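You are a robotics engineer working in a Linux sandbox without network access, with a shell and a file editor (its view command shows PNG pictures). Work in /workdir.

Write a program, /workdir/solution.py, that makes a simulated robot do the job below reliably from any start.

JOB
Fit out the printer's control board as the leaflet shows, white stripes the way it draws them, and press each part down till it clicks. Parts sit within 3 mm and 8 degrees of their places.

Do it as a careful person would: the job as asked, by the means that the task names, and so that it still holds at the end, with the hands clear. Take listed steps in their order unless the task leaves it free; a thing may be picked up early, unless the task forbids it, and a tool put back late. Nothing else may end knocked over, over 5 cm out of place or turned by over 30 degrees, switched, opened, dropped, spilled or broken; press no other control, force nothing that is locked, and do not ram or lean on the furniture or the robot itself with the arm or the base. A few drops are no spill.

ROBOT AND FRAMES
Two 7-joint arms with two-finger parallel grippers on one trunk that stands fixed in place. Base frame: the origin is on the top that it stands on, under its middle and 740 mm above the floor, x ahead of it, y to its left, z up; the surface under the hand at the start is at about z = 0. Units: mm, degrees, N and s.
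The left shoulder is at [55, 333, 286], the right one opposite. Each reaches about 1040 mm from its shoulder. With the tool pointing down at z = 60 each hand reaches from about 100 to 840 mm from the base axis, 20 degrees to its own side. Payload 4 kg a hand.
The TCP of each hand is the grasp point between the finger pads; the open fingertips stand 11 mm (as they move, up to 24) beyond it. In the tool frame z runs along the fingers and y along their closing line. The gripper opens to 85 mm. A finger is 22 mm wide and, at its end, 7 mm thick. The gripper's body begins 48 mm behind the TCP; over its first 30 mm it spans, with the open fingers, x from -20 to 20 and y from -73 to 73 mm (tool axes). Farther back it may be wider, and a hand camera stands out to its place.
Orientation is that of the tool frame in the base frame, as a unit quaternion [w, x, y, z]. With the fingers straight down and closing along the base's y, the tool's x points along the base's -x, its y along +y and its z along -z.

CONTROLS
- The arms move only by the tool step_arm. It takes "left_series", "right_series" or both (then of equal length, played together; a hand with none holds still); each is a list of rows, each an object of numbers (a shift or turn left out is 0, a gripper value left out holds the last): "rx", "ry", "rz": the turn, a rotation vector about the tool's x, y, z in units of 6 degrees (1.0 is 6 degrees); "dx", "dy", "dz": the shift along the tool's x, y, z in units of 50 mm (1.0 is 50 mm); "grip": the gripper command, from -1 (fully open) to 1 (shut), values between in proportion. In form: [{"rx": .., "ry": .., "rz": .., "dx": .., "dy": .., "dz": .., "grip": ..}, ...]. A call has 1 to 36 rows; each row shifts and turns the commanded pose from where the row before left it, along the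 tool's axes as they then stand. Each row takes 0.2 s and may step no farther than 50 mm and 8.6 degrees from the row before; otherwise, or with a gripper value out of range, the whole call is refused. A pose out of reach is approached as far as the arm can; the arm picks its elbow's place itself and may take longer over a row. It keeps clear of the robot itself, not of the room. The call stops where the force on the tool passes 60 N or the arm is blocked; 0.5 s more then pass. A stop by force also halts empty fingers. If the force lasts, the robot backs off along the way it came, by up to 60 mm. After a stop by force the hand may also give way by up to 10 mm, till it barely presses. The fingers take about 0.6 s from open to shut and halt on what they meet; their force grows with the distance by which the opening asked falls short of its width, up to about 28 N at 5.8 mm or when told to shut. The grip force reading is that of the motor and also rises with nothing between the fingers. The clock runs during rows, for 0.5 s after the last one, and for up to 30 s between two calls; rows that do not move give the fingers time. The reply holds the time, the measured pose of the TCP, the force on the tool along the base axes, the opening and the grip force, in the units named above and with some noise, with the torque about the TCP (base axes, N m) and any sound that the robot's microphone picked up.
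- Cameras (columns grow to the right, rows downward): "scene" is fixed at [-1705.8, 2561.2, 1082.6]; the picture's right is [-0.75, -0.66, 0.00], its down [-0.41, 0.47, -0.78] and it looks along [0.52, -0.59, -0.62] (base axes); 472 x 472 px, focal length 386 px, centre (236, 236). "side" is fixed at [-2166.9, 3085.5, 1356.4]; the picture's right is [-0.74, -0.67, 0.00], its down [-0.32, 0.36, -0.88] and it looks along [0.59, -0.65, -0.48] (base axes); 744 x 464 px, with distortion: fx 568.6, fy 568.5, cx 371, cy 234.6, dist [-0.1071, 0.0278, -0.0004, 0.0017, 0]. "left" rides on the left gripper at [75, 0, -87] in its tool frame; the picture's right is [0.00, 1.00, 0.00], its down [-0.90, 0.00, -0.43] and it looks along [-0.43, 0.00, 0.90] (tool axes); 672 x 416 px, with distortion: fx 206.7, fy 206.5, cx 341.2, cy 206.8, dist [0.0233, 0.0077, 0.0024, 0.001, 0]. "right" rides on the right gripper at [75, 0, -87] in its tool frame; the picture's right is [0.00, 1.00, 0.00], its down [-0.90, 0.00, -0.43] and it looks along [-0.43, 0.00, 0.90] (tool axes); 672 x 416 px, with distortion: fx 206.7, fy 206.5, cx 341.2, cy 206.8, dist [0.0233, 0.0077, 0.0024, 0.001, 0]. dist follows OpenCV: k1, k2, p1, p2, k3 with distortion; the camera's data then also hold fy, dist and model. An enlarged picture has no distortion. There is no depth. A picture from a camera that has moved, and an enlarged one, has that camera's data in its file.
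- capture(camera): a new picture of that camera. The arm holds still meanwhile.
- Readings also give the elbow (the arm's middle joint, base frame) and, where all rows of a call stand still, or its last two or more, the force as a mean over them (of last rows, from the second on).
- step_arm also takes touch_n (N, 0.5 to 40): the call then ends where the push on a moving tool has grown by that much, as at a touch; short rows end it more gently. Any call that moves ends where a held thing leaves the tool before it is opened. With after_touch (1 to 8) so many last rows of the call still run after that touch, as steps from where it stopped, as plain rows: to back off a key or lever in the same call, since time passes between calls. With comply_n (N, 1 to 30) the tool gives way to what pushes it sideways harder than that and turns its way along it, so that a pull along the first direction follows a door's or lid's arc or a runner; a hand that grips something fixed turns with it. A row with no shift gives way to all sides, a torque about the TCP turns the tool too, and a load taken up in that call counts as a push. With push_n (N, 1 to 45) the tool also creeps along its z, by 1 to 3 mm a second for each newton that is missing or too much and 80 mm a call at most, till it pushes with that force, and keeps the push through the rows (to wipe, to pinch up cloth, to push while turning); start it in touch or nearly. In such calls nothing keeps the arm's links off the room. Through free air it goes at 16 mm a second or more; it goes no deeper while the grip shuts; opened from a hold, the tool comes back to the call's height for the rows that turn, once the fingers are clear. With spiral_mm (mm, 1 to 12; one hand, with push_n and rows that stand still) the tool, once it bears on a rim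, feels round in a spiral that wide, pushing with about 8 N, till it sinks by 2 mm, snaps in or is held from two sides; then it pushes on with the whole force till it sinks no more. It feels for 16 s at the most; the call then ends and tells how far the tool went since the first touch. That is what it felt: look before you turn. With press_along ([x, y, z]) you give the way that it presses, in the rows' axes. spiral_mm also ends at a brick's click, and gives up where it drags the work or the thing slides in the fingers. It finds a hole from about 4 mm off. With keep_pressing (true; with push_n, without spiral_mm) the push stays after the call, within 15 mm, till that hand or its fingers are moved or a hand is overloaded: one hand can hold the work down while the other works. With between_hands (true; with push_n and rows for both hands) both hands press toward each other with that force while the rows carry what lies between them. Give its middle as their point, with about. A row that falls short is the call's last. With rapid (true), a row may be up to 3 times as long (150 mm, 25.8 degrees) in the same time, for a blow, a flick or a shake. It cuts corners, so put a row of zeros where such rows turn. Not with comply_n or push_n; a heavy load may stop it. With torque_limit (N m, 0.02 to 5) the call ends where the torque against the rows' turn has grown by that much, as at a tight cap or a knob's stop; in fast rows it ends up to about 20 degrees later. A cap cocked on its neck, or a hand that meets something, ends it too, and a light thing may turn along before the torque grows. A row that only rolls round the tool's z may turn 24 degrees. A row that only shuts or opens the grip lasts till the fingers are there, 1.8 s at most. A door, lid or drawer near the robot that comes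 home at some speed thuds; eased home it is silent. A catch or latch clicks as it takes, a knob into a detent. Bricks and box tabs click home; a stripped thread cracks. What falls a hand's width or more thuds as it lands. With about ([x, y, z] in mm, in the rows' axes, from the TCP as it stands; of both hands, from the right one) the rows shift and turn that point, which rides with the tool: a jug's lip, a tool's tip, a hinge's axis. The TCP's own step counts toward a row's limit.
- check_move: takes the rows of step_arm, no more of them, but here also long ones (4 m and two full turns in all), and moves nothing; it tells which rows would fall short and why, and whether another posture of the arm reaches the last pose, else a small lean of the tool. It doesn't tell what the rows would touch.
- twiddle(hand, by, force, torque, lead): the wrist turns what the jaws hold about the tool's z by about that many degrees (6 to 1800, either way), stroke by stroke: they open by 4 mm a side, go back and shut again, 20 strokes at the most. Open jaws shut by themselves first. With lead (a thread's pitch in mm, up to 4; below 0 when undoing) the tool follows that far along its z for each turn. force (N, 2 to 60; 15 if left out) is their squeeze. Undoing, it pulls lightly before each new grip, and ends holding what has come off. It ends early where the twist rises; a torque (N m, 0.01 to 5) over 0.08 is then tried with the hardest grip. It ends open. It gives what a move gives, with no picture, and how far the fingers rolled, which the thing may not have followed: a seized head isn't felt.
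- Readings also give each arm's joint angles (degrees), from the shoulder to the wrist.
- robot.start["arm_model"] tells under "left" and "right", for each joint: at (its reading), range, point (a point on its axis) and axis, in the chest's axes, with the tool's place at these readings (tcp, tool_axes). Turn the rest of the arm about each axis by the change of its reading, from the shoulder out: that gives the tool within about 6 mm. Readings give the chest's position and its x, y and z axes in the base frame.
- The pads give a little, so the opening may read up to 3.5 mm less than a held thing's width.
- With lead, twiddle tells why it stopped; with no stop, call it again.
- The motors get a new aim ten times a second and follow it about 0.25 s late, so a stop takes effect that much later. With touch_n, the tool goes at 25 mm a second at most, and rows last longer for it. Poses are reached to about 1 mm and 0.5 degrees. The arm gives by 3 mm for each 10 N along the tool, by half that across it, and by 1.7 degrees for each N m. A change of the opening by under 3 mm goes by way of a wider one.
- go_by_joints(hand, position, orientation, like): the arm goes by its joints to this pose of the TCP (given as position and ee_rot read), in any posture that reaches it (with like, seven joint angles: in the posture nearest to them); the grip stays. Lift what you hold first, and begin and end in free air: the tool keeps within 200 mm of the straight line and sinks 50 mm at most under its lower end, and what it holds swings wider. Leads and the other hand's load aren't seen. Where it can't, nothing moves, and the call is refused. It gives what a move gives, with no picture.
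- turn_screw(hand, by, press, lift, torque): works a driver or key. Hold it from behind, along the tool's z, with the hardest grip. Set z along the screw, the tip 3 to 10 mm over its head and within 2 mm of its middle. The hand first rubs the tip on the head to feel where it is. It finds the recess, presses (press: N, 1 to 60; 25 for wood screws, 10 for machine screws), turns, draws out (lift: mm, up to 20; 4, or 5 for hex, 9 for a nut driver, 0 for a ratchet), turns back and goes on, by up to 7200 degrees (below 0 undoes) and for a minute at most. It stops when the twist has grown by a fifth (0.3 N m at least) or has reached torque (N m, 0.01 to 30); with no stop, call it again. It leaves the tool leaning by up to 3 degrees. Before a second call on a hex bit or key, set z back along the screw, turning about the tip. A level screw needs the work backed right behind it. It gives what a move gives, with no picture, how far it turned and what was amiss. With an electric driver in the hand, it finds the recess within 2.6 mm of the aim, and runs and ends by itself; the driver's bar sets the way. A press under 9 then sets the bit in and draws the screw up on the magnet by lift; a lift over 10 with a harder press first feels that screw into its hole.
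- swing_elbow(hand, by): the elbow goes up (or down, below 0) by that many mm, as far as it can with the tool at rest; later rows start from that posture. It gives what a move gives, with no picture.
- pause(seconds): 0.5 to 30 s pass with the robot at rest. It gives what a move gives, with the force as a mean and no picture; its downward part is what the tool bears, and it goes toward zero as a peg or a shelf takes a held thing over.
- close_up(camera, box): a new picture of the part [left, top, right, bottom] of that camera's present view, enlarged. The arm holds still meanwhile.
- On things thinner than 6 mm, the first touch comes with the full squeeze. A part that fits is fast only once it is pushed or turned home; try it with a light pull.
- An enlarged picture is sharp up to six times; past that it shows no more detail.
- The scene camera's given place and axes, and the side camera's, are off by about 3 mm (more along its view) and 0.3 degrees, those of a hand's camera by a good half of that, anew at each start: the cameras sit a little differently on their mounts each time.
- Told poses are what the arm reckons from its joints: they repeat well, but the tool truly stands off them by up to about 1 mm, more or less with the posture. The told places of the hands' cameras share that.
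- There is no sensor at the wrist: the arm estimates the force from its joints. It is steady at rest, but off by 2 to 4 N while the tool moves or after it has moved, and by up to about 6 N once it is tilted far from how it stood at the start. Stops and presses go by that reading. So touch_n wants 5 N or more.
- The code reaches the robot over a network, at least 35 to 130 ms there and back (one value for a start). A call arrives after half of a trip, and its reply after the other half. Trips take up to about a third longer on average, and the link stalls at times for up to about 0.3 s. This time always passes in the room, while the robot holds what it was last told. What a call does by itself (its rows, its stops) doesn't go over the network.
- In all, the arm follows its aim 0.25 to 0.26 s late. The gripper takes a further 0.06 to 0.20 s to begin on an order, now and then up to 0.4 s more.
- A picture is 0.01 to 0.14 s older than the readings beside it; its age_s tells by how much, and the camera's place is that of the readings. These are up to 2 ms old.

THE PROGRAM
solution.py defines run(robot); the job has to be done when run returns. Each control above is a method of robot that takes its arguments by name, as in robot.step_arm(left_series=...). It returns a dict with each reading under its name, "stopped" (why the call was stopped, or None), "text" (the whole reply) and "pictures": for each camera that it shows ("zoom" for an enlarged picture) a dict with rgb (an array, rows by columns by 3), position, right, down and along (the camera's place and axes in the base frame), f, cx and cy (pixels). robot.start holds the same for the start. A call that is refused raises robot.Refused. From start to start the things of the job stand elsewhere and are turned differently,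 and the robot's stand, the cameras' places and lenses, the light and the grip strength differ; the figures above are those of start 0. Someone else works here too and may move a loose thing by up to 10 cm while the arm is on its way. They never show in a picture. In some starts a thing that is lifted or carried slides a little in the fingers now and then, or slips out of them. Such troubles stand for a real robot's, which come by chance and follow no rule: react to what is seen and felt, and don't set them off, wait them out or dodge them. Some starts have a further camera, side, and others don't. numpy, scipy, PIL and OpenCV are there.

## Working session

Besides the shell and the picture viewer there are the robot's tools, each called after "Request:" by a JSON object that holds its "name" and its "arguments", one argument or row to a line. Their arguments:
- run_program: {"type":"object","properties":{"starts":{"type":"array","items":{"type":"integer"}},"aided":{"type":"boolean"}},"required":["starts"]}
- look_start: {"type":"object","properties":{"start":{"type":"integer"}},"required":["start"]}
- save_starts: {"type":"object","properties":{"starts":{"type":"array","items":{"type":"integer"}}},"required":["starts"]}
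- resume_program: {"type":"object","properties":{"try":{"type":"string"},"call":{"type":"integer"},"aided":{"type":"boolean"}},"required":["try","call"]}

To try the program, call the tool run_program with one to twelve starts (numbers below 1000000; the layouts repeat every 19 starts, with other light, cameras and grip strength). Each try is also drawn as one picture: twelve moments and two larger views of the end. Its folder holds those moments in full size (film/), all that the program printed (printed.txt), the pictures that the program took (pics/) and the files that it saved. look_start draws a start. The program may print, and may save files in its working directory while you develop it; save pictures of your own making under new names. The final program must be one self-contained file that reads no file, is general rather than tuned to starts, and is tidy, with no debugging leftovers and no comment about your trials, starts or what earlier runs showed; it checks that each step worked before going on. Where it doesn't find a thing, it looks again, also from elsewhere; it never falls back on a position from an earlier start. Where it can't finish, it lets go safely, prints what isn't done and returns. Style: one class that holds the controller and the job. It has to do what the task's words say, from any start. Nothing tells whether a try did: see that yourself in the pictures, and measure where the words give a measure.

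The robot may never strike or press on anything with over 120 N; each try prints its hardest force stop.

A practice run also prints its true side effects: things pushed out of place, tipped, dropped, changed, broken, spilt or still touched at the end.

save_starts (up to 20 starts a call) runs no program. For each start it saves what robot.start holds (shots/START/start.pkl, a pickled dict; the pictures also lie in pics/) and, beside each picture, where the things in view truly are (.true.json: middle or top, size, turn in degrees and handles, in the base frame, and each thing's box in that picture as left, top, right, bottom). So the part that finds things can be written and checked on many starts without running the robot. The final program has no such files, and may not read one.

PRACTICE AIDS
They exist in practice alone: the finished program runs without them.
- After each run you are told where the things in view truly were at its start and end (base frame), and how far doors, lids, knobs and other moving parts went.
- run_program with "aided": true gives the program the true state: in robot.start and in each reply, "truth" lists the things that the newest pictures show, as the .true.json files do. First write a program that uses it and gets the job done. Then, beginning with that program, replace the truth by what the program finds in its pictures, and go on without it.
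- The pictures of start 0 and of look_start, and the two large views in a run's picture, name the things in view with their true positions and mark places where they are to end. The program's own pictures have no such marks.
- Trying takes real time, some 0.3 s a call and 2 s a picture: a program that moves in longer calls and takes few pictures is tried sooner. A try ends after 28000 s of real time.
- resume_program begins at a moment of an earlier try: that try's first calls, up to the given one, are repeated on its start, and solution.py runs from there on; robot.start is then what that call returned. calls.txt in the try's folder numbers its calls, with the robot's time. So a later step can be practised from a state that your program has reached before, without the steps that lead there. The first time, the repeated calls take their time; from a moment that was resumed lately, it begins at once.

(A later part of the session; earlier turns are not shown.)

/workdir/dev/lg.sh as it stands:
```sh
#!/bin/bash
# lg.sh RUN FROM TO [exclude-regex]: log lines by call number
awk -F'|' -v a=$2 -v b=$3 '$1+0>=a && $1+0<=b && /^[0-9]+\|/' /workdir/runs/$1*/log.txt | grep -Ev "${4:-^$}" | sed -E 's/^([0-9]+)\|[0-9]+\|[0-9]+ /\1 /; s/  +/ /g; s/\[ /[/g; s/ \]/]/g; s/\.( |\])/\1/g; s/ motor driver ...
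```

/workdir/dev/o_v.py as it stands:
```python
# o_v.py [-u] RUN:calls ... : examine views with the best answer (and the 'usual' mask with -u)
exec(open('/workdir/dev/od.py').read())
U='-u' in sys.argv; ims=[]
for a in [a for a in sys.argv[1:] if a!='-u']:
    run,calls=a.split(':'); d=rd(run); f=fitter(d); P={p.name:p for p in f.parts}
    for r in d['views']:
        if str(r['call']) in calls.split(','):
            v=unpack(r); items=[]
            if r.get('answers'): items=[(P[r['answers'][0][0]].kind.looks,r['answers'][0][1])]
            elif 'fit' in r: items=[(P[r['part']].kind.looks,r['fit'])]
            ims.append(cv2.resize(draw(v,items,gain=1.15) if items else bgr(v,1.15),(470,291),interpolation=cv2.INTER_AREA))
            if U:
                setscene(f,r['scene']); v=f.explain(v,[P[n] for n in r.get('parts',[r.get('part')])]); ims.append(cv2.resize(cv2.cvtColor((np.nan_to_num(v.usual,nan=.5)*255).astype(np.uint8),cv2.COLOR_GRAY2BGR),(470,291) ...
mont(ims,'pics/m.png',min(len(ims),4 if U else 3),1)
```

Request:
{"name": "run_program", "arguments": {
  "starts": [135,138,140,151,152,153,155,156]
}}

```text
start 135: the program ran to its end; ended at 1173 s after 657 calls; force stops 0; side effects: none; picture: runs/029_start135/film.png
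truly, at the start (base frame, mm): control board middle [364.0, 113.0, 21.0], turned -91.0 degrees; purple motor driver middle [231.0, 193.0, 7.0], turned -109.0 degrees; green motor driver middle [608.0, 453.0, 7.0], turned -36.0 degrees; red motor driver middle [561.0, 439.0, 7.0], turned 47.0 degrees; orange motor driver middle [244.0, 321.0, 14.0], turned 176.0 degrees; processor module middle [86.0, -48.0, 7.0], turned 145.0 degrees; bed relay middle [214.0, 62.0, 12.0], turned 38.0 degrees; blue fuse middle [255.0, 8.0, 3.0], turned 164.0 degrees; green terminal plug middle [87.0, -112.0, 12.0], turned -125.0 degrees; grey terminal plug middle [178.0, 141.0, 12.0], turned -1.0 degrees; green heat sink middle [305.0, 504.0, 7.0], turned 142.0 degrees; red heat sink middle [285.0, 253.0, 7.0], turned -139.0 degrees; fan bridge middle [438.0, 460.0, 24.0], turned -90.0 degrees; board leaflet middle [532.0, 111.0, 133.0], turned -91.0 degrees; right module tray middle [268.0, -100.0, 7.0], turned -90.0 degrees; left module tray middle [271.0, 388.0, 7.0], turned -95.0 degrees
truly, at the end (base frame, mm): control board middle [364.0, 113.0, 21.0], turned -91.0 degrees; purple motor driver middle [394.0, 161.0, 32.0], turned -91.0 degrees; green motor driver middle [394.0, 129.0, 32.0], turned -90.0 degrees; red motor driver middle [393.0, 97.0, 32.0], turned -90.0 degrees; orange motor driver middle [393.0, 65.0, 32.0], turned -91.0 degrees; processor module middle [337.0, 113.0, 32.0], turned -91.0 degrees; bed relay middle [337.0, 77.0, 37.0], turned 89.0 degrees; blue fuse middle [337.0, 147.0, 34.0], turned 90.0 degrees; red fuse middle [337.0, 175.0, 35.0], turned 90.0 degrees; green terminal plug middle [321.0, 44.0, 36.0], turned -91.0 degrees; grey terminal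 plug middle [354.0, 43.0, 37.0], turned -90.0 degrees; green heat sink middle [392.0, 129.0, 44.0], turned -1.0 degrees; red heat sink middle [391.0, 97.0, 44.0], turned 179.0 degrees; fan bridge middle [394.0, 113.0, 46.0], turned -90.0 degrees; blue lead middle [263.0, -590.0, 3.0]; yellow lead middle [287.0, -530.0, 3.0]
not fitted []

start 138: the program ran to its end; ended at 1153 s after 629 calls; force stops 0; side effects: none; picture: runs/029_start138/film.png
truly, at the start (base frame, mm): control board middle [458.0, -50.0, 21.0], turned -90.0 degrees; purple motor driver middle [429.0, 375.0, 7.0], turned 68.0 degrees; green motor driver middle [387.0, 150.0, 11.0], turned 81.0 degrees; red motor driver middle [362.0, 328.0, 7.0], turned -115.0 degrees; orange motor driver middle [327.0, 56.0, 7.0], turned 26.0 degrees; processor module middle [423.0, -384.0, 15.0], turned 160.0 degrees; bed relay middle [174.0, -158.0, 12.0], turned 72.0 degrees; blue fuse middle [334.0, -165.0, 3.0], turned -120.0 degrees; green terminal plug middle [438.0, -186.0, 12.0], turned -54.0 degrees; grey terminal plug middle [225.0, -176.0, 12.0], turned -156.0 degrees; purple heat sink middle [304.0, 96.0, 7.0], turned -155.0 degrees; green heat sink middle [417.0, 194.0, 11.0], turned 155.0 degrees; red heat sink middle [282.0, -89.0, 7.0], turned -106.0 degrees; orange heat sink middle [303.0, -18.0, 7.0], turned 7.0 degrees; fan bridge middle [556.0, 316.0, 24.0], turned -63.0 degrees; board leaflet middle [626.0, -50.0, 133.0], turned -90.0 degrees
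truly, at the end (base frame, mm): control board middle [458.0, -50.0, 21.0], turned -90.0 degrees; purple motor driver middle [488.0, -2.0, 32.0], turned -90.0 degrees; green motor driver middle [488.0, -34.0, 32.0], turned -90.0 degrees; red motor driver middle [488.0, -66.0, 32.0], turned -90.0 degrees; orange motor driver middle [488.0, -98.0, 32.0], turned -90.0 degrees; processor module middle [431.0, -50.0, 32.0], turned -90.0 degrees; bed relay middle [431.0, -86.0, 37.0], turned -90.0 degrees; blue fuse middle [432.0, -16.0, 34.0], turned -90.0 degrees; red fuse middle [431.0, 12.0, 34.0], turned 89.0 degrees; green terminal plug middle [416.0, -120.0, 37.0], turned -90.0 degrees; grey terminal plug middle [449.0, -120.0, 37.0], turned -90.0 degrees; purple heat sink middle [486.0, -2.0, 44.0], turned -90.0 degrees; green heat sink middle [486.0, -34.0, 44.0], turned 180.0 degrees; red heat sink middle [486.0, -66.0, 44.0], turned 0.0 degrees; orange heat sink middle [486.0, -98.0, 44.0], turned -90.0 degrees; fan bridge middle [488.0, -50.0, 46.0], turned 90.0 degrees
not fitted []

start 140: the program ran to its end; ended at 2330 s after 1071 calls; force stops 0; side effects: none; picture: runs/029_start140/film.png
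truly, at the start (base frame, mm): control board middle [454.0, -63.0, 21.0], turned -90.0 degrees; purple motor driver middle [316.0, 83.0, 7.0], turned 164.0 degrees; green motor driver middle [446.0, 212.0, 11.0], turned -128.0 degrees; red motor driver middle [230.0, 41.0, 7.0], turned 138.0 degrees; processor module middle [408.0, -240.0, 13.0], turned -24.0 degrees; bed relay middle [233.0, -95.0, 12.0], turned 54.0 degrees; blue fuse middle [396.0, -334.0, 11.0], turned -155.0 degrees; red fuse middle [311.0, -107.0, 3.0], turned -75.0 degrees; purple heat sink middle [295.0, -27.0, 7.0], turned 13.0 degrees; green heat sink middle [275.0, -63.0, 7.0], turned -63.0 degrees; red heat sink middle [407.0, 71.0, 7.0], turned -45.0 degrees; orange heat sink middle [272.0, 44.0, 7.0], turned 16.0 degrees; fan bridge middle [574.0, 290.0, 24.0], turned 116.0 degrees; left module tray middle [357.0, 224.0, 7.0], turned -79.0 degrees; board leaflet middle [622.0, -62.0, 133.0], turned -90.0 degrees; right module tray middle [364.0, -328.0, 7.0], turned -98.0 degrees
truly, at the end (base frame, mm): control board middle [454.0, -63.0, 21.0], turned -90.0 degrees; purple motor driver middle [483.0, -15.0, 32.0], turned -90.0 degrees; green motor driver middle [483.0, -47.0, 32.0], turned -90.0 degrees; red motor driver middle [484.0, -79.0, 32.0], turned -90.0 degrees; orange motor driver middle [484.0, -111.0, 32.0], turned -90.0 degrees; processor module middle [427.0, -64.0, 33.0], turned -90.0 degrees; bed relay middle [427.0, -100.0, 37.0], turned -90.0 degrees; blue fuse middle [427.0, -30.0, 34.0], turned 90.0 degrees; red fuse middle [427.0, -2.0, 34.0], turned 90.0 degrees; green terminal plug middle [412.0, -133.0, 37.0], turned -90.0 degrees; grey terminal plug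 middle [446.0, -134.0, 38.0], turned -89.0 degrees; purple heat sink middle [481.0, -15.0, 44.0], turned -89.0 degrees; green heat sink middle [481.0, -47.0, 44.0], turned -90.0 degrees; red heat sink middle [482.0, -79.0, 44.0], turned -89.0 degrees; orange heat sink middle [482.0, -111.0, 44.0], turned 1.0 degrees; fan bridge middle [258.0, -125.0, 21.0], turned 121.0 degrees
not fitted ['pale fan bridge']

start 151: the program ran to its end; ended at 1381 s after 717 calls; force stops 0; side effects: none; picture: runs/029_start151/film.png
truly, at the start (base frame, mm): control board middle [458.0, 150.0, 21.0], turned -90.0 degrees; purple motor driver middle [282.0, 248.0, 7.0], turned 147.0 degrees; green motor driver middle [351.0, 268.0, 7.0], turned 173.0 degrees; red motor driver middle [490.0, 352.0, 7.0], turned 24.0 degrees; processor module middle [386.0, -156.0, 11.0], turned -88.0 degrees; bed relay middle [420.0, 18.0, 12.0], turned 78.0 degrees; blue fuse middle [314.0, 129.0, 3.0], turned -127.0 degrees; red fuse middle [357.0, 27.0, 3.0], turned 11.0 degrees; green terminal plug middle [296.0, 74.0, 12.0], turned -25.0 degrees; grey terminal plug middle [448.0, -117.0, 16.0], turned 27.0 degrees; purple heat sink middle [518.0, 403.0, 7.0], turned -116.0 degrees; green heat sink middle [287.0, 209.0, 7.0], turned 180.0 degrees; red heat sink middle [339.0, 188.0, 7.0], turned 126.0 degrees; orange heat sink middle [195.0, 155.0, 7.0], turned 10.0 degrees; fan bridge middle [608.0, 578.0, 24.0], turned 21.0 degrees; right module tray middle [384.0, -110.0, 7.0], turned -100.0 degrees
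truly, at the end (base frame, mm): control board middle [458.0, 150.0, 21.0], turned -90.0 degrees; green motor driver middle [488.0, 166.0, 32.0], turned -90.0 degrees; red motor driver middle [488.0, 134.0, 32.0], turned -90.0 degrees; processor module middle [431.0, 150.0, 33.0], turned -90.0 degrees; bed relay middle [430.0, 114.0, 38.0], turned -92.0 degrees; blue fuse middle [431.0, 184.0, 34.0], turned 91.0 degrees; green terminal plug middle [416.0, 80.0, 36.0], turned -90.0 degrees; grey terminal plug middle [449.0, 80.0, 37.0], turned -90.0 degrees; purple heat sink middle [486.0, 198.0, 44.0], turned 0.0 degrees; red heat sink middle [486.0, 134.0, 44.0], turned -90.0 degrees; fan bridge middle [488.0, 150.0, 46.0], turned -90.0 degrees; blue lead middle [363.0, -590.0, 3.0]
not fitted []

start 152: the program ran to its end; ended at 986 s after 551 calls; force stops 0; side effects: none; picture: runs/029_start152/film.png
truly, at the start (base frame, mm): control board middle [348.0, 462.0, 21.0], turned 57.0 degrees; purple motor driver middle [490.0, 369.0, 7.0], turned 169.0 degrees; green motor driver middle [425.0, 868.0, 7.0], turned 173.0 degrees; red motor driver middle [401.0, 651.0, 11.0], turned 23.0 degrees; orange motor driver middle [213.0, 657.0, 7.0], turned -109.0 degrees; processor module middle [347.0, 301.0, 7.0], turned -136.0 degrees; bed relay middle [165.0, 103.0, 12.0], turned -19.0 degrees; blue fuse middle [468.0, 314.0, 3.0], turned 63.0 degrees; red fuse middle [296.0, 177.0, 7.0], turned -142.0 degrees; green terminal plug middle [426.0, 311.0, 12.0], turned 111.0 degrees; grey terminal plug middle [355.0, 168.0, 16.0], turned -129.0 degrees; purple heat sink middle [507.0, 706.0, 7.0], turned -12.0 degrees; green heat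 sink middle [175.0, 595.0, 7.0], turned -137.0 degrees; red heat sink middle [245.0, 827.0, 7.0], turned 139.0 degrees; orange heat sink middle [337.0, 846.0, 7.0], turned -125.0 degrees; fan bridge middle [594.0, 814.0, 24.0], turned 103.0 degrees
truly, at the end (base frame, mm): control board middle [348.0, 462.0, 21.0], turned 57.0 degrees; purple motor driver middle [297.0, 438.0, 32.0], turned 57.0 degrees; green motor driver middle [314.0, 465.0, 32.0], turned 57.0 degrees; red motor driver middle [332.0, 492.0, 32.0], turned 57.0 degrees; orange motor driver middle [349.0, 519.0, 32.0], turned 57.0 degrees; processor module middle [371.0, 447.0, 32.0], turned 57.0 degrees; bed relay middle [391.0, 478.0, 37.0], turned 57.0 degrees; blue fuse middle [352.0, 419.0, 34.0], turned -123.0 degrees; red fuse middle [337.0, 395.0, 35.0], turned -124.0 degrees; green terminal plug middle [422.0, 498.0, 36.0], turned 57.0 degrees; grey terminal plug middle [394.0, 516.0, 37.0], turned 56.0 degrees; purple heat sink middle [298.0, 437.0, 44.0], turned -123.0 degrees; green heat sink middle [316.0, 464.0, 44.0], turned 147.0 degrees; red heat sink middle [333.0, 491.0, 44.0], turned -33.0 degrees; orange heat sink middle [351.0, 518.0, 44.0], turned 57.0 degrees; fan bridge middle [323.0, 479.0, 46.0], turned -123.0 degrees
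not fitted []

start 153: the program ran to its end; ended at 1049 s after 573 calls; force stops 0; side effects: none; picture: runs/029_start153/film.png
truly, at the start (base frame, mm): control board middle [464.0, 18.0, 21.0], turned -89.0 degrees; red motor driver middle [325.0, 87.0, 7.0], turned -67.0 degrees; orange motor driver middle [299.0, 137.0, 7.0], turned 142.0 degrees; processor module middle [287.0, 11.0, 7.0], turned -97.0 degrees; bed relay middle [571.0, -283.0, 12.0], turned -172.0 degrees; red fuse middle [337.0, -10.0, 3.0], turned 27.0 degrees; green terminal plug middle [244.0, -243.0, 8.0], turned -11.0 degrees; grey terminal plug middle [244.0, -179.0, 8.0], turned 85.0 degrees; purple heat sink middle [651.0, 267.0, 7.0], turned 25.0 degrees; green heat sink middle [233.0, 239.0, 7.0], turned -146.0 degrees; red heat sink middle [271.0, 93.0, 7.0], turned -22.0 degrees; orange heat sink middle [333.0, 453.0, 7.0], turned -30.0 degrees; fan bridge middle [573.0, 422.0, 24.0], turned -127.0 degrees; board leaflet middle [632.0, 21.0, 133.0], turned -89.0 degrees; left module tray middle [368.0, 300.0, 7.0], turned -90.0 degrees; right module tray middle [391.0, -184.0, 7.0], turned -93.0 degrees
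truly, at the end (base frame, mm): control board middle [464.0, 18.0, 21.0], turned -89.0 degrees; red motor driver middle [494.0, 2.0, 32.0], turned -89.0 degrees; orange motor driver middle [495.0, -30.0, 32.0], turned -89.0 degrees; processor module middle [437.0, 17.0, 32.0], turned -89.0 degrees; bed relay middle [438.0, -19.0, 37.0], turned 91.0 degrees; blue fuse middle [437.0, 51.0, 34.0], turned 91.0 degrees; red fuse middle [436.0, 79.0, 34.0], turned 91.0 degrees; green terminal plug middle [424.0, -53.0, 37.0], turned -89.0 degrees; grey terminal plug middle [457.0, -52.0, 37.0], turned -89.0 degrees; purple heat sink middle [491.0, 66.0, 44.0], turned 91.0 degrees; orange heat sink middle [493.0, -30.0, 44.0], turned -89.0 degrees; fan bridge middle [494.0, 18.0, 46.0], turned 91.0 degrees
not fitted []

start 155: the program ran to its end; ended at 1199 s after 673 calls; force stops 0; side effects: none; picture: runs/029_start155/film.png
truly, at the start (base frame, mm): control board middle [189.0, -31.0, 21.0], turned 93.0 degrees; purple motor driver middle [327.0, 59.0, 7.0], turned -173.0 degrees; green motor driver middle [388.0, 205.0, 11.0], turned 123.0 degrees; red motor driver middle [253.0, 302.0, 11.0], turned -143.0 degrees; orange motor driver middle [429.0, -52.0, 7.0], turned -151.0 degrees; processor module middle [359.0, -178.0, 15.0], turned 175.0 degrees; bed relay middle [306.0, -372.0, 12.0], turned -15.0 degrees; red fuse middle [211.0, -181.0, 9.0], turned 177.0 degrees; green terminal plug middle [393.0, -305.0, 16.0], turned -41.0 degrees; grey terminal plug middle [211.0, -290.0, 12.0], turned 131.0 degrees; purple heat sink middle [331.0, 361.0, 7.0], turned 121.0 degrees; green heat sink middle [418.0, 66.0, 7.0], turned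 -71.0 degrees; red heat sink middle [399.0, 297.0, 11.0], turned -174.0 degrees; orange heat sink middle [268.0, 430.0, 7.0], turned -151.0 degrees; fan bridge middle [314.0, 118.0, 24.0], turned -4.0 degrees; black plug middle [385.0, -430.0, 8.0], turned 0.0 degrees
truly, at the end (base frame, mm): control board middle [188.0, -31.0, 21.0], turned 93.0 degrees; purple motor driver middle [161.0, -80.0, 32.0], turned 93.0 degrees; green motor driver middle [159.0, -48.0, 32.0], turned 93.0 degrees; red motor driver middle [158.0, -16.0, 32.0], turned 94.0 degrees; orange motor driver middle [156.0, 16.0, 32.0], turned 93.0 degrees; processor module middle [216.0, -29.0, 32.0], turned 93.0 degrees; bed relay middle [214.0, 7.0, 37.0], turned -87.0 degrees; blue fuse middle [217.0, -63.0, 34.0], turned -87.0 degrees; red fuse middle [219.0, -91.0, 34.0], turned -87.0 degrees; green terminal plug middle [227.0, 41.0, 37.0], turned 93.0 degrees; grey terminal plug middle [194.0, 40.0, 37.0], turned 93.0 degrees; purple heat sink middle [163.0, -80.0, 44.0], turned 3.0 degrees; green heat sink middle [161.0, -48.0, 44.0], turned -87.0 degrees; red heat sink middle [160.0, -16.0, 44.0], turned 93.0 degrees; orange heat sink middle [158.0, 16.0, 44.0], turned 93.0 degrees; fan bridge middle [158.0, -32.0, 46.0], turned 93.0 degrees
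not fitted []

start 156: the program ran to its end; ended at 1240 s after 653 calls; force stops 0; side effects: none; picture: runs/029_start156/film.png
truly, at the start (base frame, mm): control board middle [417.0, 102.0, 21.0], turned -90.0 degrees; purple motor driver middle [281.0, 15.0, 7.0], turned -78.0 degrees; green motor driver middle [273.0, 197.0, 7.0], turned -129.0 degrees; orange motor driver middle [399.0, 331.0, 11.0], turned -142.0 degrees; processor module middle [215.0, 147.0, 7.0], turned 129.0 degrees; bed relay middle [219.0, 63.0, 12.0], turned 90.0 degrees; blue fuse middle [402.0, -203.0, 11.0], turned 1.0 degrees; red fuse middle [352.0, -71.0, 7.0], turned -89.0 degrees; green terminal plug middle [305.0, 55.0, 12.0], turned -29.0 degrees; grey terminal plug middle [293.0, -272.0, 12.0], turned 89.0 degrees; purple heat sink middle [289.0, 477.0, 7.0], turned 21.0 degrees; green heat sink middle [223.0, 286.0, 11.0], turned -101.0 degrees; red heat sink middle [191.0, 257.0, 7.0], turned -29.0 degrees; orange heat sink middle [153.0, 344.0, 7.0], turned 162.0 degrees; fan bridge middle [554.0, 422.0, 24.0], turned 51.0 degrees; board leaflet middle [586.0, 102.0, 133.0], turned -90.0 degrees
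truly, at the end (base frame, mm): control board middle [418.0, 102.0, 21.0], turned -90.0 degrees; purple motor driver middle [447.0, 150.0, 32.0], turned -90.0 degrees; green motor driver middle [448.0, 118.0, 32.0], turned -90.0 degrees; orange motor driver middle [448.0, 54.0, 32.0], turned -90.0 degrees; processor module middle [391.0, 102.0, 32.0], turned -90.0 degrees; bed relay middle [391.0, 66.0, 37.0], turned 90.0 degrees; blue fuse middle [391.0, 136.0, 34.0], turned 90.0 degrees; red fuse middle [391.0, 164.0, 34.0], turned -90.0 degrees; green terminal plug middle [376.0, 31.0, 37.0], turned -89.0 degrees; grey terminal plug middle [409.0, 32.0, 36.0], turned -90.0 degrees; purple heat sink middle [445.0, 150.0, 44.0], turned -90.0 degrees; green heat sink middle [446.0, 118.0, 44.0], turned 0.0 degrees; red heat sink middle [446.0, 86.0, 44.0], turned 90.0 degrees; orange heat sink middle [446.0, 54.0, 44.0], turned -90.0 degrees; fan bridge middle [448.0, 102.0, 46.0], turned 90.0 degrees; blue lead middle [313.0, -640.0, 3.0]
not fitted []
```

```bash
cd /workdir; grep -h calibrate runs/029_*/log.txt | cut -c1-200; cat dev/drops.sh; for r in runs/029_start*; do echo $r $(grep -c "press_in False" $r/log.txt) misses, $(grep -c "survey missing" $r/log.txt) surveys, $(grep -c "thud" $r/log.txt) thuds $(grep -c "pop" $r/log.txt) pops; done; grep -n "=====\|FITTED" runs/029_start140/log.txt | tail -6 | cut -c1-120
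```

```text
31|35|87 calibrate right [-0.8  -0.25  4.  ] [[-0.7, -0.2, 3.9], [-0.8, -0.2, 4.0], [-0.8, -0.2, 3.9], [-0.8, -0.2, 4.0]]
61|74|160 calibrate left [-1.18 -0.49  0.07] [[-1.2, -0.5, 0.1], [-1.2, -0.5, 0.1], [-1.2, -0.5, 0.1], [-1.2, -0.4, 0.1]]
32|36|87 calibrate right [ 1.16 -0.37  1.05] [[1.2, -0.4, 1.0], [1.2, -0.4, 1.0], [1.1, -0.4, 1.2], [1.2, -0.4, 1.1]]
62|66|154 calibrate left [-1.85  0.99  0.25] [[-1.8, 1.0, 0.2], [-1.8, 0.9, 0.2], [-1.8, 1.0, 0.2], [-1.8, 1.0, 0.2]]
32|36|81 calibrate right [-1.79 -1.23  2.22] [[-1.8, -1.2, 2.2], [-1.8, -1.2, 2.2], [-1.8, -1.2, 2.2], [-1.8, -1.2, 2.2]]
62|66|150 calibrate left [-0.19 -1.35  1.24] [[-0.2, -1.3, 1.2], [-0.2, -1.4, 1.2], [-0.2, -1.4, 1.2], [-0.2, -1.3, 1.2]]
31|38|84 calibrate right [-0.67 -0.67  0.8 ] [[-0.7, -0.7, 0.8], [-0.7, -0.6, 0.7], [-0.7, -0.7, 0.8], [-0.7, -0.7, 0.9]]
61|77|156 calibrate left [-0.61 -0.31  1.29] [[-0.6, -0.3, 1.3], [-0.6, -0.3, 1.3], [-0.6, -0.3, 1.3], [-0.6, -0.3, 1.3]]
31|34|83 calibrate right [-1.05  0.55  0.74] [[-1.0, 0.6, 0.7], [-1.0, 0.6, 0.9], [-1.0, 0.6, 0.7], [-1.0, 0.6, 0.7]]
61|73|156 calibrate left [1.35 2.15 0.5 ] [[1.3, 2.2, 0.6], [1.3, 2.2, 0.5], [1.3, 2.2, 0.5], [1.3, 2.2, 0.5]]
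31|34|86 calibrate right [-0.61 -0.49  2.57] [[-0.6, -0.5, 2.6], [-0.6, -0.5, 2.5], [-0.6, -0.5, 2.6], [-0.6, -0.5, 2.6]]
61|62|151 calibrate left [ 0.06 -0.37 -0.73] [[0.1, -0.3, -0.7], [0.1, -0.4, -0.7], [0.1, -0.4, -0.7], [0.1, -0.4, -0.7]]
32|38|86 calibrate right [-0.38  0.92 -3.19] [[-0.4, 0.9, -3.1], [-0.4, 0.9, -3.2], [-0.4, 0.9, -3.2], [-0.4, 0.9, -3.2]]
62|67|152 calibrate left [ 0.43  0.55 -3.32] [[0.4, 0.6, -3.3], [0.4, 0.6, -3.3], [0.5, 0.6, -3.4], [0.4, 0.6, -3.2]]
31|37|90 calibrate right [-0.49 -0.19 -1.05] [[-0.5, -0.2, -1.0], [-0.5, -0.2, -1.0], [-0.5, -0.2, -1.0], [-0.5, -0.2, -1.0]]
61|77|163 calibrate left [-0.31 -0.8   0.06] [[-0.3, -0.8, 0.1], [-0.3, -0.9, 0.1], [-0.3, -0.8, 0.1], [-0.3, -0.8, 0.1]]
#!/bin/bash
# drops.sh RUN : per part, drops / surveys / nudges / look_agains / calls
for d in /workdir/runs/$1*; do awk -v d=$(basename $d | cut -d_ -f2) -F'|' '
/=====/{split($3,a," "); name=a[3]" "a[4]; c0=$1; td=rd=sv=nu=la=mi=rf=0}
/TESTDROP/{td++} /left the tool/&&/!/{rd++} / survey missing/{sv++} / nudge /{nu++} / look_again /{la++} /press_in False/{mi++} /travel FAILED/{rf++}
/FITTED/{ if(td||rd||sv||nu||la>1||mi||rf>1||$0~/NOT/) printf "%s %s %d-%d%s%s%s%s%s%s%s%s\n",d,name,c0,$1,td?" TEST":"",rd?" slip"rd:"",sv?" survey"sv:"",nu?" nudge"nu:"",la?" look"la:"",mi?" miss"mi:"",rf?" notravel"rf:"",($0~/NOT/)?" FAIL":""}' $d/log.txt; done
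runs/029_start135 0 misses, 2 surveys, 0 thuds 0 pops
runs/029_start138 0 misses, 2 surveys, 0 thuds 0 pops
runs/029_start140 0 misses, 3 surveys, 0 thuds 0 pops
runs/029_start151 2 misses, 2 surveys, 0 thuds 0 pops
runs/029_start152 0 misses, 2 surveys, 0 thuds 0 pops
runs/029_start153 0 misses, 1 surveys, 0 thuds 0 pops
runs/029_start155 0 misses, 1 surveys, 0 thuds 0 pops
runs/029_start156 0 misses, 2 surveys, 0 thuds 0 pops
326:534|966|1629 ===== grey terminal plug grey terminal plug c[ 180.2 -232.6   11.7] up[ 0. -0.  1.] yaw172
362:629|1154|1923 FITTED grey terminal plug
363:629|1154|1923 ===== green terminal plug green terminal plug c[ 194.6 -155.3   11.6] up[ 0. -0.  1.] yaw-32
382:657|1219|2010 FITTED green terminal plug
383:657|1219|2010 ===== pale fan bridge pale fan bridge c[572.9 290.7  23.6] up[-0. -0.  1.] yaw116
591:1069|2321|3303 NOT FITTED pale fan bridge
```

```bash
cd /workdir; dev/drops.sh 029; W=190 dev/lg.sh 029_start140 657 860 'slide True|snap|board True|None n0|340 855|390 795|nothing' | head -70
```

```text
start135 yellow relay 394-471 survey1 look1 notravel1
start138 orange heat 294-378 slip1 survey1 notravel2
start138 blue fuse 477-550 slip1 notravel1
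start140 green motor 115-229 slip1 notravel1
start140 grey terminal 534-629 slip1 survey1 notravel2
start140 pale fan 657-1069 slip1 survey1 look46 notravel1 FAIL
start151 orange motor 185-327 slip1 survey1 notravel2
start151 yellow relay 454-566 slip1 look1 miss2
start152 green motor 116-193 survey1 look1 notravel1
start156 orange motor 191-330 slip1 survey1 notravel2
657 seat True True [0.1 -0.4 -0.3] [-1.7 0.2 -0.3] f0.77
657 FITTED greenP
657 ===== pale fan bridge pale fan bridge c[572.9 290.7 23.6] up[0 0 1] yaw116
657 plan pale fan bridge left w44 lean0 c2.0 cost 2.0 SEAT
662 sight d[0.8 -0.1 0] [0 0 0.1] f0.99 c0.98
664 sight d[0.2 0.1 -0.1] [0 0 0] f0.96 c0.98
666 set_gap gap 44.2 force 22 F[-0.4 2.9 -2.3]
668 ! step_arm stopped in row 4 (left hand): the held thing left the tool; the commanded pose is now the measured one []
668 slide False z99.5 err[-0.8 -0.4 -0.2] F[-1 2 0] stopped in row 4 (left hand): the held thing left the tool; the commanded pose is now the measured one
672 travel FAILED left [420 745 430] z[0 0 -1] x[0 -1 0] from [16 33 0 70 12 81 72]
716 survey missing [] (102s)
716 plan pale fan bridge left w14 lean-105 c5.8 cost 51.2 STAGE pale fan bridge c[256 -124 22] up[0 1 0] yaw-60
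722 sight d[0.4 -0.2 -0.2] [0 0 0.6] f0.35 c0.49
726 identify left [557 284 22] pale fan bridge c[559.2 283.4 29.5] up[0 0.99 0.13] yaw-66 m 0.67 s 0.88 | other None | alt 0.34
726 look_again pale fan bridge True
726 plan pale fan bridge left w14 lean-75 c6.5 cost 51.5 STAGE pale fan bridge c[256 -124 22] up[0 1 0] yaw-60
729 sight d[-2.2 0.7 4.5] [3.1 -6.8 0.2] f0.34 c0.37
732 identify left [559 283 30] pale fan bridge c[556.2 281.7 21.3] up[0.05 0.99 0.11] yaw-65 m 0.80 s 0.95 | other None | alt 0.40
732 look_again pale fan bridge True
732 plan pale fan bridge left w14 lean90 c6.2 cost 51.5 STAGE pale fan bridge c[256 -124 22] up[0 1 0] yaw-60
735 sight d[-0.1 1 2.4] [5.5 -4.7 0.6] f0.25 c0.86
738 identify left [556 283 25] pale fan bridge c[555 280.8 24.8] up[0.03 0.99 0.1] yaw-67 m 0.86 s 0.85 | other None | alt 0.65
738 look_again pale fan bridge True
738 plan pale fan bridge left w14 lean-105 c5.8 cost 53.4 STAGE pale fan bridge c[256 -124 22] up[0 1 0] yaw-60
741 sight d[-0.1 2.4 3.6] [3.8 -4.9 0.6] f0.38 c0.37
745 identify left [556 281 23] pale fan bridge c[558.3 282.8 27.1] up[-0.01 0.99 0.13] yaw-66 m 0.69 s 0.89 | other None | alt 0.35
745 look_again pale fan bridge True
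745 plan pale fan bridge left w14 lean-75 c6.5 cost 54.0 STAGE pale fan bridge c[256 -124 22] up[0 1 0] yaw-60
748 sight d[-2.2 1.1 4.6] [2.3 -7.1 0.3] f0.40 c0.41
749 plan pale fan bridge left w14 lean105 c5.8 cost 53.9 STAGE pale fan bridge c[256 -124 22] up[0 1 0] yaw-60
753 sight d[-2.3 -0.7 -0.6] [0 0 1] f0.37 c0.77
756 identify left [556 284 29] pale fan bridge c[554.8 280.9 25] up[0.03 0.99 0.1] yaw-66 m 0.87 s 0.85 | other None | alt 0.56
756 look_again pale fan bridge True
756 plan pale fan bridge left w14 lean90 c6.2 cost 54.0 STAGE pale fan bridge c[256 -124 22] up[0 1 0] yaw-60
759 sight d[-0.4 0 1.3] [3.8 -4.9 0.8] f0.31 c0.80
762 identify left [555 281 23] pale fan bridge c[555 280.9 24.7] up[0.03 0.99 0.1] yaw-67 m 0.86 s 0.86 | other None | alt 0.66
762 look_again pale fan bridge True
762 plan pale fan bridge left w14 lean-75 c6.5 cost 54.2 STAGE pale fan bridge c[256 -124 22] up[0 1 0] yaw-60
765 sight d[0.5 3 -0.3] [-0.3 0.6 1.2] f0.60 c0.66
767 sight d[0 -0.3 -0.4] [0.3 0.1 0] f0.60 c0.52
769 set_gap gap 14.1 force 23 F[-0.1 1.2 -0.1]
772 hold True [0.4 -0.1 0.7] [0.2 -0.5 -0.3] f0.82 
772 plan pale fan bridge left w14 lean-75 c6.5 cost 54.1 STAGE pale fan bridge c[256 -124 22] up[0 1 0] yaw-60
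776 hold True [0.3 0 0.6] [0 -0.6 -0.2] f0.84 
783 sight d[-1.3 -0.1 1.6] [-0.1 0 1.6] f0.38 c0.49
785 identify left [255 -125 24] pale fan bridge c[257.5 -124.3 22.1] up[0.05 0.99 0.12] yaw-59 m 0.80 s 0.89 | other None | alt 0.40
785 look_again pale fan bridge True
785 plan pale fan bridge left w14 lean135 c5.5 cost 41.1 STAGE pale fan bridge c[224 4 23.5] up[0 0 -1] yaw0
789 sight d[3.1 1.6 2.1] [5.7 -4.3 -0.1] f0.36 c0.59
795 identify left [258 -123 25] pale fan bridge c[259.7 -120.8 26.6] up[-0.01 -0.99 0.15] yaw121 m 0.64 s 0.74 | other None | alt 0.34
797 identify left [258 -123 25] pale fan bridge c[255.9 -123.1 25.4] up[0.03 0.99 0.11] yaw-59 m 0.88 s 0.92 | other None | alt 0.55
797 look_again pale fan bridge True (20s)
797 plan pale fan bridge right w14 lean135 c5.5 cost 41.7 STAGE pale fan bridge c[192 -140 23.5] up[0 0 -1] yaw180
803 sight d[0.3 -0.5 3.8] [4.5 -4.6 0.3] f0.34 c0.40
806 identify right [256 -123 25] pale fan bridge c[258.4 -126.1 24.7] up[-0.04 0.99 0.12] yaw-59 m 0.79 s 0.96 | other None | alt 0.49
806 look_again pale fan bridge True
806 plan pale fan bridge right w14 lean-135 c5.8 cost 42.0 STAGE pale fan bridge c[288 -108 23.5] up[0 0 -1] yaw30
809 sight d[-1 2.2 0.2] [0 -1.2 2.6] f0.39 c0.17
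812 identify right [258 -126 24] pale fan bridge c[259.6 -120.9 30.1] up[-0.01 0.99 0.13] yaw-59 m 0.73 s 0.89 | other None | alt 0.40
812 look_again pale fan bridge True
812 plan pale fan bridge right w14 lean-135 c5.5 cost 41.5 STAGE pale fan bridge c[288 -108 23.5] up[0 0 -1] yaw30
815 sight d[0.1 -1.1 3.4] [3.6 -6.7 1.4] f0.24 c0.25
818 identify right [260 -121 30] pale fan bridge c[259.4 -121.4 29.4] up[0 0.99 0.13] yaw-59 m 0.74 s 0.90 | other None | alt 0.38
818 look_again pale fan bridge True
818 plan pale fan bridge left w14 lean-135 c5.7 cost 42.8 STAGE pale fan bridge c[192 -140 23.5] up[0 0 -1] yaw90
824 sight d[-0.7 -1.1 3.9] [4.1 -6.3 1.5] f0.16 c0.24
827 identify left [259 -121 29] pale fan bridge c[260.6 -124.9 28.7] up[0.01 -0.99 0.13] yaw121 m 0.70 s 0.82 | other None | alt 0.39
827 look_again pale fan bridge True
827 plan pale fan bridge left w14 lean135 c5.5 cost 41.0 STAGE pale fan bridge c[224 4 23.5] up[0 0 -1] yaw180
830 sight d[0.6 1.6 3.4] [3.3 -6.7 -0.6] f0.12 c0.42
```

```bash
cd /workdir; cat src/p_plan.py; sed -n '/^def grasps/,$p' src/d_arm.py
```

```text
    # -------------------------------------------------------------- choosing a hold

    @staticmethod
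    def way_out(tools):
        """The direction in which open fingers come to and leave a part: between the vertical and their own."""
        closing = tools[..., :3, 1]
        return unit(unit(Z - closing[..., 2:] * closing) - tools[..., :3, 2])

    def backed_off(self, tools, distance):
        tools = tools.copy()
        tools[..., :3, 3] += distance * self.way_out(tools)
        return tools

    def finger_costs(self, tools, widths, obstacles, play=PLAY):
        """For tool poses at a part, what their lean and lack of room cost; inf where the hand doesn't fit."""
        lean = np.degrees(np.arccos(np.clip(-tools[:, 2, 2], -1, 1)))
        costs = np.where(lean < MOST_LEAN, np.square(lean / 55), np.inf)
        for width, distance in itertools.product(np.unique(widths), (0, 8, 20, HOVER)):
            some = np.flatnonzero(np.isfinite(costs) & (widths == width))
            room = clearance(self.hand_bodies(self.backed_off(tools[some], distance), width, play), obstacles, 2.5)
            costs[some] += np.where(room < 0.4, np.inf, 0.1 * np.square(2.5 - room))
        return costs

    def arm_costs(self, hand, tools, obstacles):
        """For tool poses at a part, how awkward the arm is there and just above; inf where it can't be."""
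        costs, parked = np.zeros(len(tools)), self.parked_arm(OTHER[hand])
        for places in (tools, self.backed_off(tools, HOVER)):
            options, awkward = postures(self.arms[hand], places)
            best = options[np.arange(len(tools)), awkward.argmin(1)]
            room = np.minimum(clearance(self.links(hand, best), together([obstacles, parked])),
                              clearance(self.hand_bodies(places, 40), parked) - 5)
            costs = np.maximum(costs, np.where(room < 0, np.inf, awkward.min(1)))
        return costs

    def brushing(self, part, frame):
        """For each grasp of a part that stands at a pose: inf where the hand would meet the part itself on its way in."""
        ways, own = part.kind.grasps, solids(part.kind.solid, frame, 0.0)
        tools, costs = frame @ ways.tools, np.zeros(len(ways.tools))
        for width, distance in itertools.product(np.unique(ways.widths), (4, 9, 16, 26)):
            some = np.flatnonzero((ways.widths == width) & ~ways.fitting & (tools[:, 2, 2] < 0))
            bodies = solids(hand_model(width, PLAY), self.backed_off(tools[some], distance), 0.0)
            costs[some[clearance(bodies, own, 1.0) < -0.1]] = np.inf
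        return costs

    def reach_costs(self, part, frame, *gone):
        """The cost of each grasp of a part that stands at a pose, were some others gone: a row for each hand."""
        ways, obstacles = part.kind.grasps, self.obstacles(without=[part, *gone])
        tools = frame @ ways.tools
        costs = np.tile(self.finger_costs(tools, ways.widths, obstacles) + self.brushing(part, frame), (len(HANDS), 1))
        some = np.flatnonzero(np.isfinite(costs[0]))
        for row, hand in zip(costs, HANDS) if len(some) else ():
            row[some] += self.arm_costs(hand, tools[some], obstacles)
        return costs

    def free_spots(self, part, near):
        """Some places on the bare bench with room for a part, those near a point and the board first."""
        radius = np.linalg.norm(part.kind.solid.size) / 2 + 12
        room = np.minimum(ndimage.distance_transform_edt(self.bare & ~self.blobs) * CELL - radius,
                          ndimage.distance_transform_edt(self.ground) * CELL - radius - 30)
        spots = (self.places * (1, 1, 0))[::8, ::8][room[::8, ::8] > 0]
        patch = model([box('', 1.6 * radius, 1.6 * radius, 9, 30)])
        spots = spots[clearance(solids(patch, [pose(spot) for spot in spots], 0.0), self.obstacles(without=[part])) > 7.9]
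        chosen = []
        for spot in sorted(spots, key=lambda spot: np.linalg.norm(spot - near) + np.linalg.norm(spot - self.board[:3, 3])):
            if len(chosen) < 20 and all(np.linalg.norm(spot - other) > 70 for other in chosen):
                chosen.append(spot)
        return np.reshape(chosen, (-1, 3))

    def stages(self, part, near):
        """Poses on the bench at which a part may be set down: each with its own cost and that of each grasp there."""
        ways, spots, yaws = part.kind.grasps, self.free_spots(part, near), range(0, 360, 30)
        if not len(spots):
            return []
        axes = np.array([turn(Z, yaw) @ DOWN @ turn(Y, lean) for yaw in yaws for lean in range(-60, 61, 15)])
        tools = np.array([pose(spot + 14 * Z - rotation @ (0, 0, 18), rotation) for spot in spots for rotation in axes])
        bench = self.fixtures.pop('bench')
        obstacles, self.fixtures['bench'] = self.obstacles(without=[part]), bench
        room = np.minimum(*(clearance(self.hand_bodies(self.backed_off(tools, distance), ways.widths.max(), PLAY),
                                      obstacles, 20.0) for distance in (0, HOVER)))
        table = np.array([self.arm_costs(hand, tools, obstacles) + np.where(room < 8, np.inf, 1 - room / 20) for hand in HANDS])
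        table = table.reshape(len(HANDS), len(spots), len(axes)).transpose(1, 0, 2).astype(np.float32)
        far = (np.linalg.norm(spots - near, axis=1) + np.linalg.norm(spots - self.board[:3, 3], axis=1)) / 500
        found = []
        for rest, wobble in part.kind.rests:
            fingers = self.finger_costs(rest @ ways.tools, ways.widths, solids(bench.shape, pose(), bench.margin)) + self.brushing(part, rest)
            some = np.flatnonzero(np.isfinite(fingers))
            for yaw in yaws if len(some) else ():
                frame = pose(rotation=turn(Z, yaw)) @ rest
                nearest = ((frame @ ways.tools[some])[:, :3, :3].reshape(-1, 9) @ axes.reshape(-1, 9).T).argmax(1)
                found.append(Record(frames=np.array([shifted(frame, spot) for spot in spots]), own=wobble + far, grasps=some,
                                    costs=table[..., nearest] + fingers[some].astype(np.float32)))
        return found

    def plan(self, part, first, near, seat=True):
        """The best next move of a part, or None. first is what each grasp costs to begin with.

        A move goes to the part's seat, if seat and the leaflet's order allow it, or else to the bench,
        where the part is turned over or taken anew.
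        """
        ways, seat = part.kind.grasps, seat and all(other.fitted for other in self.parts if other.step < part.step)
        seated = np.array([self.reach_costs(part, self.board @ part.seat @ same) for same in part.kind.turns])
        seated[..., ~ways.fitting] = np.inf
        onward = seated.min(0) + ways.costs
        first = first + np.where(part.shunned < 9, part.shunned, np.inf) + [[0.4 * (hand != self.working)] for hand in HANDS]
        penalty, now = STAGE_COST * (1 + part.staged / 2), onward + (0 if seat else np.inf)
        targets = np.zeros((*first.shape, 4, 4))
        if not (first + now).min() < (first + ways.costs).min() + onward.min() + penalty:
            for stage in 3 * self.stages(part, near):
                worth = (stage.costs + onward[:, stage.grasps]).min((1, 2)) + stage.own + penalty
                total = stage.costs + worth[:, None, None] + ways.costs[stage.grasps]
                rows, columns = np.nonzero(total.min(0) < now[:, stage.grasps])
                now[rows, stage.grasps[columns]] = total.min(0)[rows, columns]
                targets[rows, stage.grasps[columns]] = stage.frames[total.argmin(0)[rows, columns]]
                onward = np.minimum(onward, now)
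        row, grasp = np.unravel_index((first + now).argmin(), first.shape)
        move = Record(hand=HANDS[row], grasp=grasp, cost=(first + now)[row, grasp],
                      stage=targets[row, grasp] if targets[row, grasp].any() else None,
                      turned=part.kind.turns[seated[:, row, grasp].argmin()])
        return move if np.isfinite(move.cost) else None

    @staticmethod
    def shun(part, hand, tool):
        """Makes grasps of a part that are turned like this tool pose (in the part's frame) dearer for a hand."""
        alike = np.einsum('nij,ij->n', part.kind.grasps.tools[:, :3, :3], tool[:3, :3]) > 2.8
        part.shunned = part.shunned + np.outer([2.0 * (one == hand) + 0.5 for one in HANDS], alike)

def grasps(kind):
    """The ways to hold a part: tool poses in its frame, widths, costs, and whether it can be fitted in that hold."""
    places = [(kind.body, axis) for axis in np.flatnonzero(kind.body.size[:2] < 60)]
    places += [(model([handle]), axis) for handle, axis in kind.handles]
    found = []
    for body, axis in places:
        ways, width = list(pinches(body, axis)), body.size[axis]
        room = clearance(solids(hand_model(width, PLAY), [tool for tool, _ in ways], 0.0), solids(kind.solid, pose(), 0.0), 1.0)
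        found += [(tool, width, cost + 5 * (body is not kind.body), body is kind.body)
                  for (tool, cost), free in zip(ways, room) if free > -0.1]
    return Record(**{name: np.array(column) for name, column in zip(('tools', 'widths', 'costs', 'fitting'), zip(*found))})


def rests(solid):
    """The poses at which a part can be left to stand or lie on the bench, each with a cost for how easily it topples."""
    found = []
    for rotation in [np.eye(3), turn(X, 180)] + [turn(axis, 90) for axis in (X, -X, Y, -Y)]:
        corners = (solid.corners - solid.middle) @ rotation.T
        feet = corners[corners[:, 2] < corners[:, 2].min() + 0.03 * solid.size.max()]
        slimness = np.ptp(corners[:, 2]) / np.ptp(feet[:, :2], axis=0).min()
        if slimness < 5:
            found.append((pose(-rotation @ solid.middle - feet[:, 2].min() * Z, rotation), slimness ** 2 / 12 + (np.ptp(corners[:, 2]) / 48) ** 2))
    return found
```

```bash
cd /workdir; python3 dev/o_v.py 029_start140:722,726,732,735,738,783,789,797,803; W=190 dev/lg.sh 029_start140 860 1071 'slide True|snap|board True|None n0|340 855|390 795|nothing|identify|look_again' | awk 'NR%3==0' | head -24
```

```text
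870 sight d[-1.9 2.6 2.6] [2.6 -6.9 3] f0.39 c0.31
880 plan pale fan bridge right w14 lean-120 c5.5 cost 42.3 STAGE pale fan bridge c[224 -76 23.5] up[0 0 -1] yaw-150
890 sight d[-1.4 -1.2 4.6] [3.6 -6.7 0.3] f0.31 c0.31
901 plan pale fan bridge right w14 lean135 c5.5 cost 44.0 STAGE pale fan bridge c[192 -140 23.5] up[0 0 -1] yaw180
912 sight d[-2.6 -1.1 1.4] [2.7 -6.9 2.5] f0.23 c0.34
922 plan pale fan bridge right w14 lean-120 c5.5 cost 42.3 STAGE pale fan bridge c[224 -76 23.5] up[0 0 -1] yaw-150
932 sight d[-1.5 -1.1 4.5] [3.5 -6.7 0.4] f0.32 c0.25
943 plan pale fan bridge right w14 lean135 c5.5 cost 44.1 STAGE pale fan bridge c[192 -140 23.5] up[0 0 -1] yaw180
954 sight d[0.7 -0.2 -1.5] [-0.9 -1.3 0.7] f0.39 c0.30
964 plan pale fan bridge right w14 lean-120 c5.5 cost 42.3 STAGE pale fan bridge c[224 -76 23.5] up[0 0 -1] yaw-150
974 sight d[-1.3 -1.7 4.6] [3.4 -6.8 0.4] f0.31 c0.27
985 plan pale fan bridge right w14 lean135 c5.5 cost 44.1 STAGE pale fan bridge c[192 -140 23.5] up[0 0 -1] yaw180
996 sight d[0.4 -0.1 -1.5] [-1.1 -1.1 0.8] f0.35 c0.35
1006 plan pale fan bridge right w14 lean-120 c5.5 cost 42.3 STAGE pale fan bridge c[224 -76 23.5] up[0 0 -1] yaw-150
1016 sight d[-1.4 -1.1 4.6] [3.6 -6.6 1] f0.23 c0.31
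1027 plan pale fan bridge right w14 lean135 c5.5 cost 44.0 STAGE pale fan bridge c[192 -140 23.5] up[0 0 -1] yaw180
1038 sight d[0.7 0.4 -1.3] [-1 -1.3 0.9] f0.36 c0.23
1048 plan pale fan bridge right w14 lean-120 c5.5 cost 42.3 STAGE pale fan bridge c[224 -76 23.5] up[0 0 -1] yaw-150
1058 sight d[-1.7 -1.5 4.6] [3.6 -6.7 0.3] f0.35 c0.35
1069 NOT FITTED pale fan bridge
```

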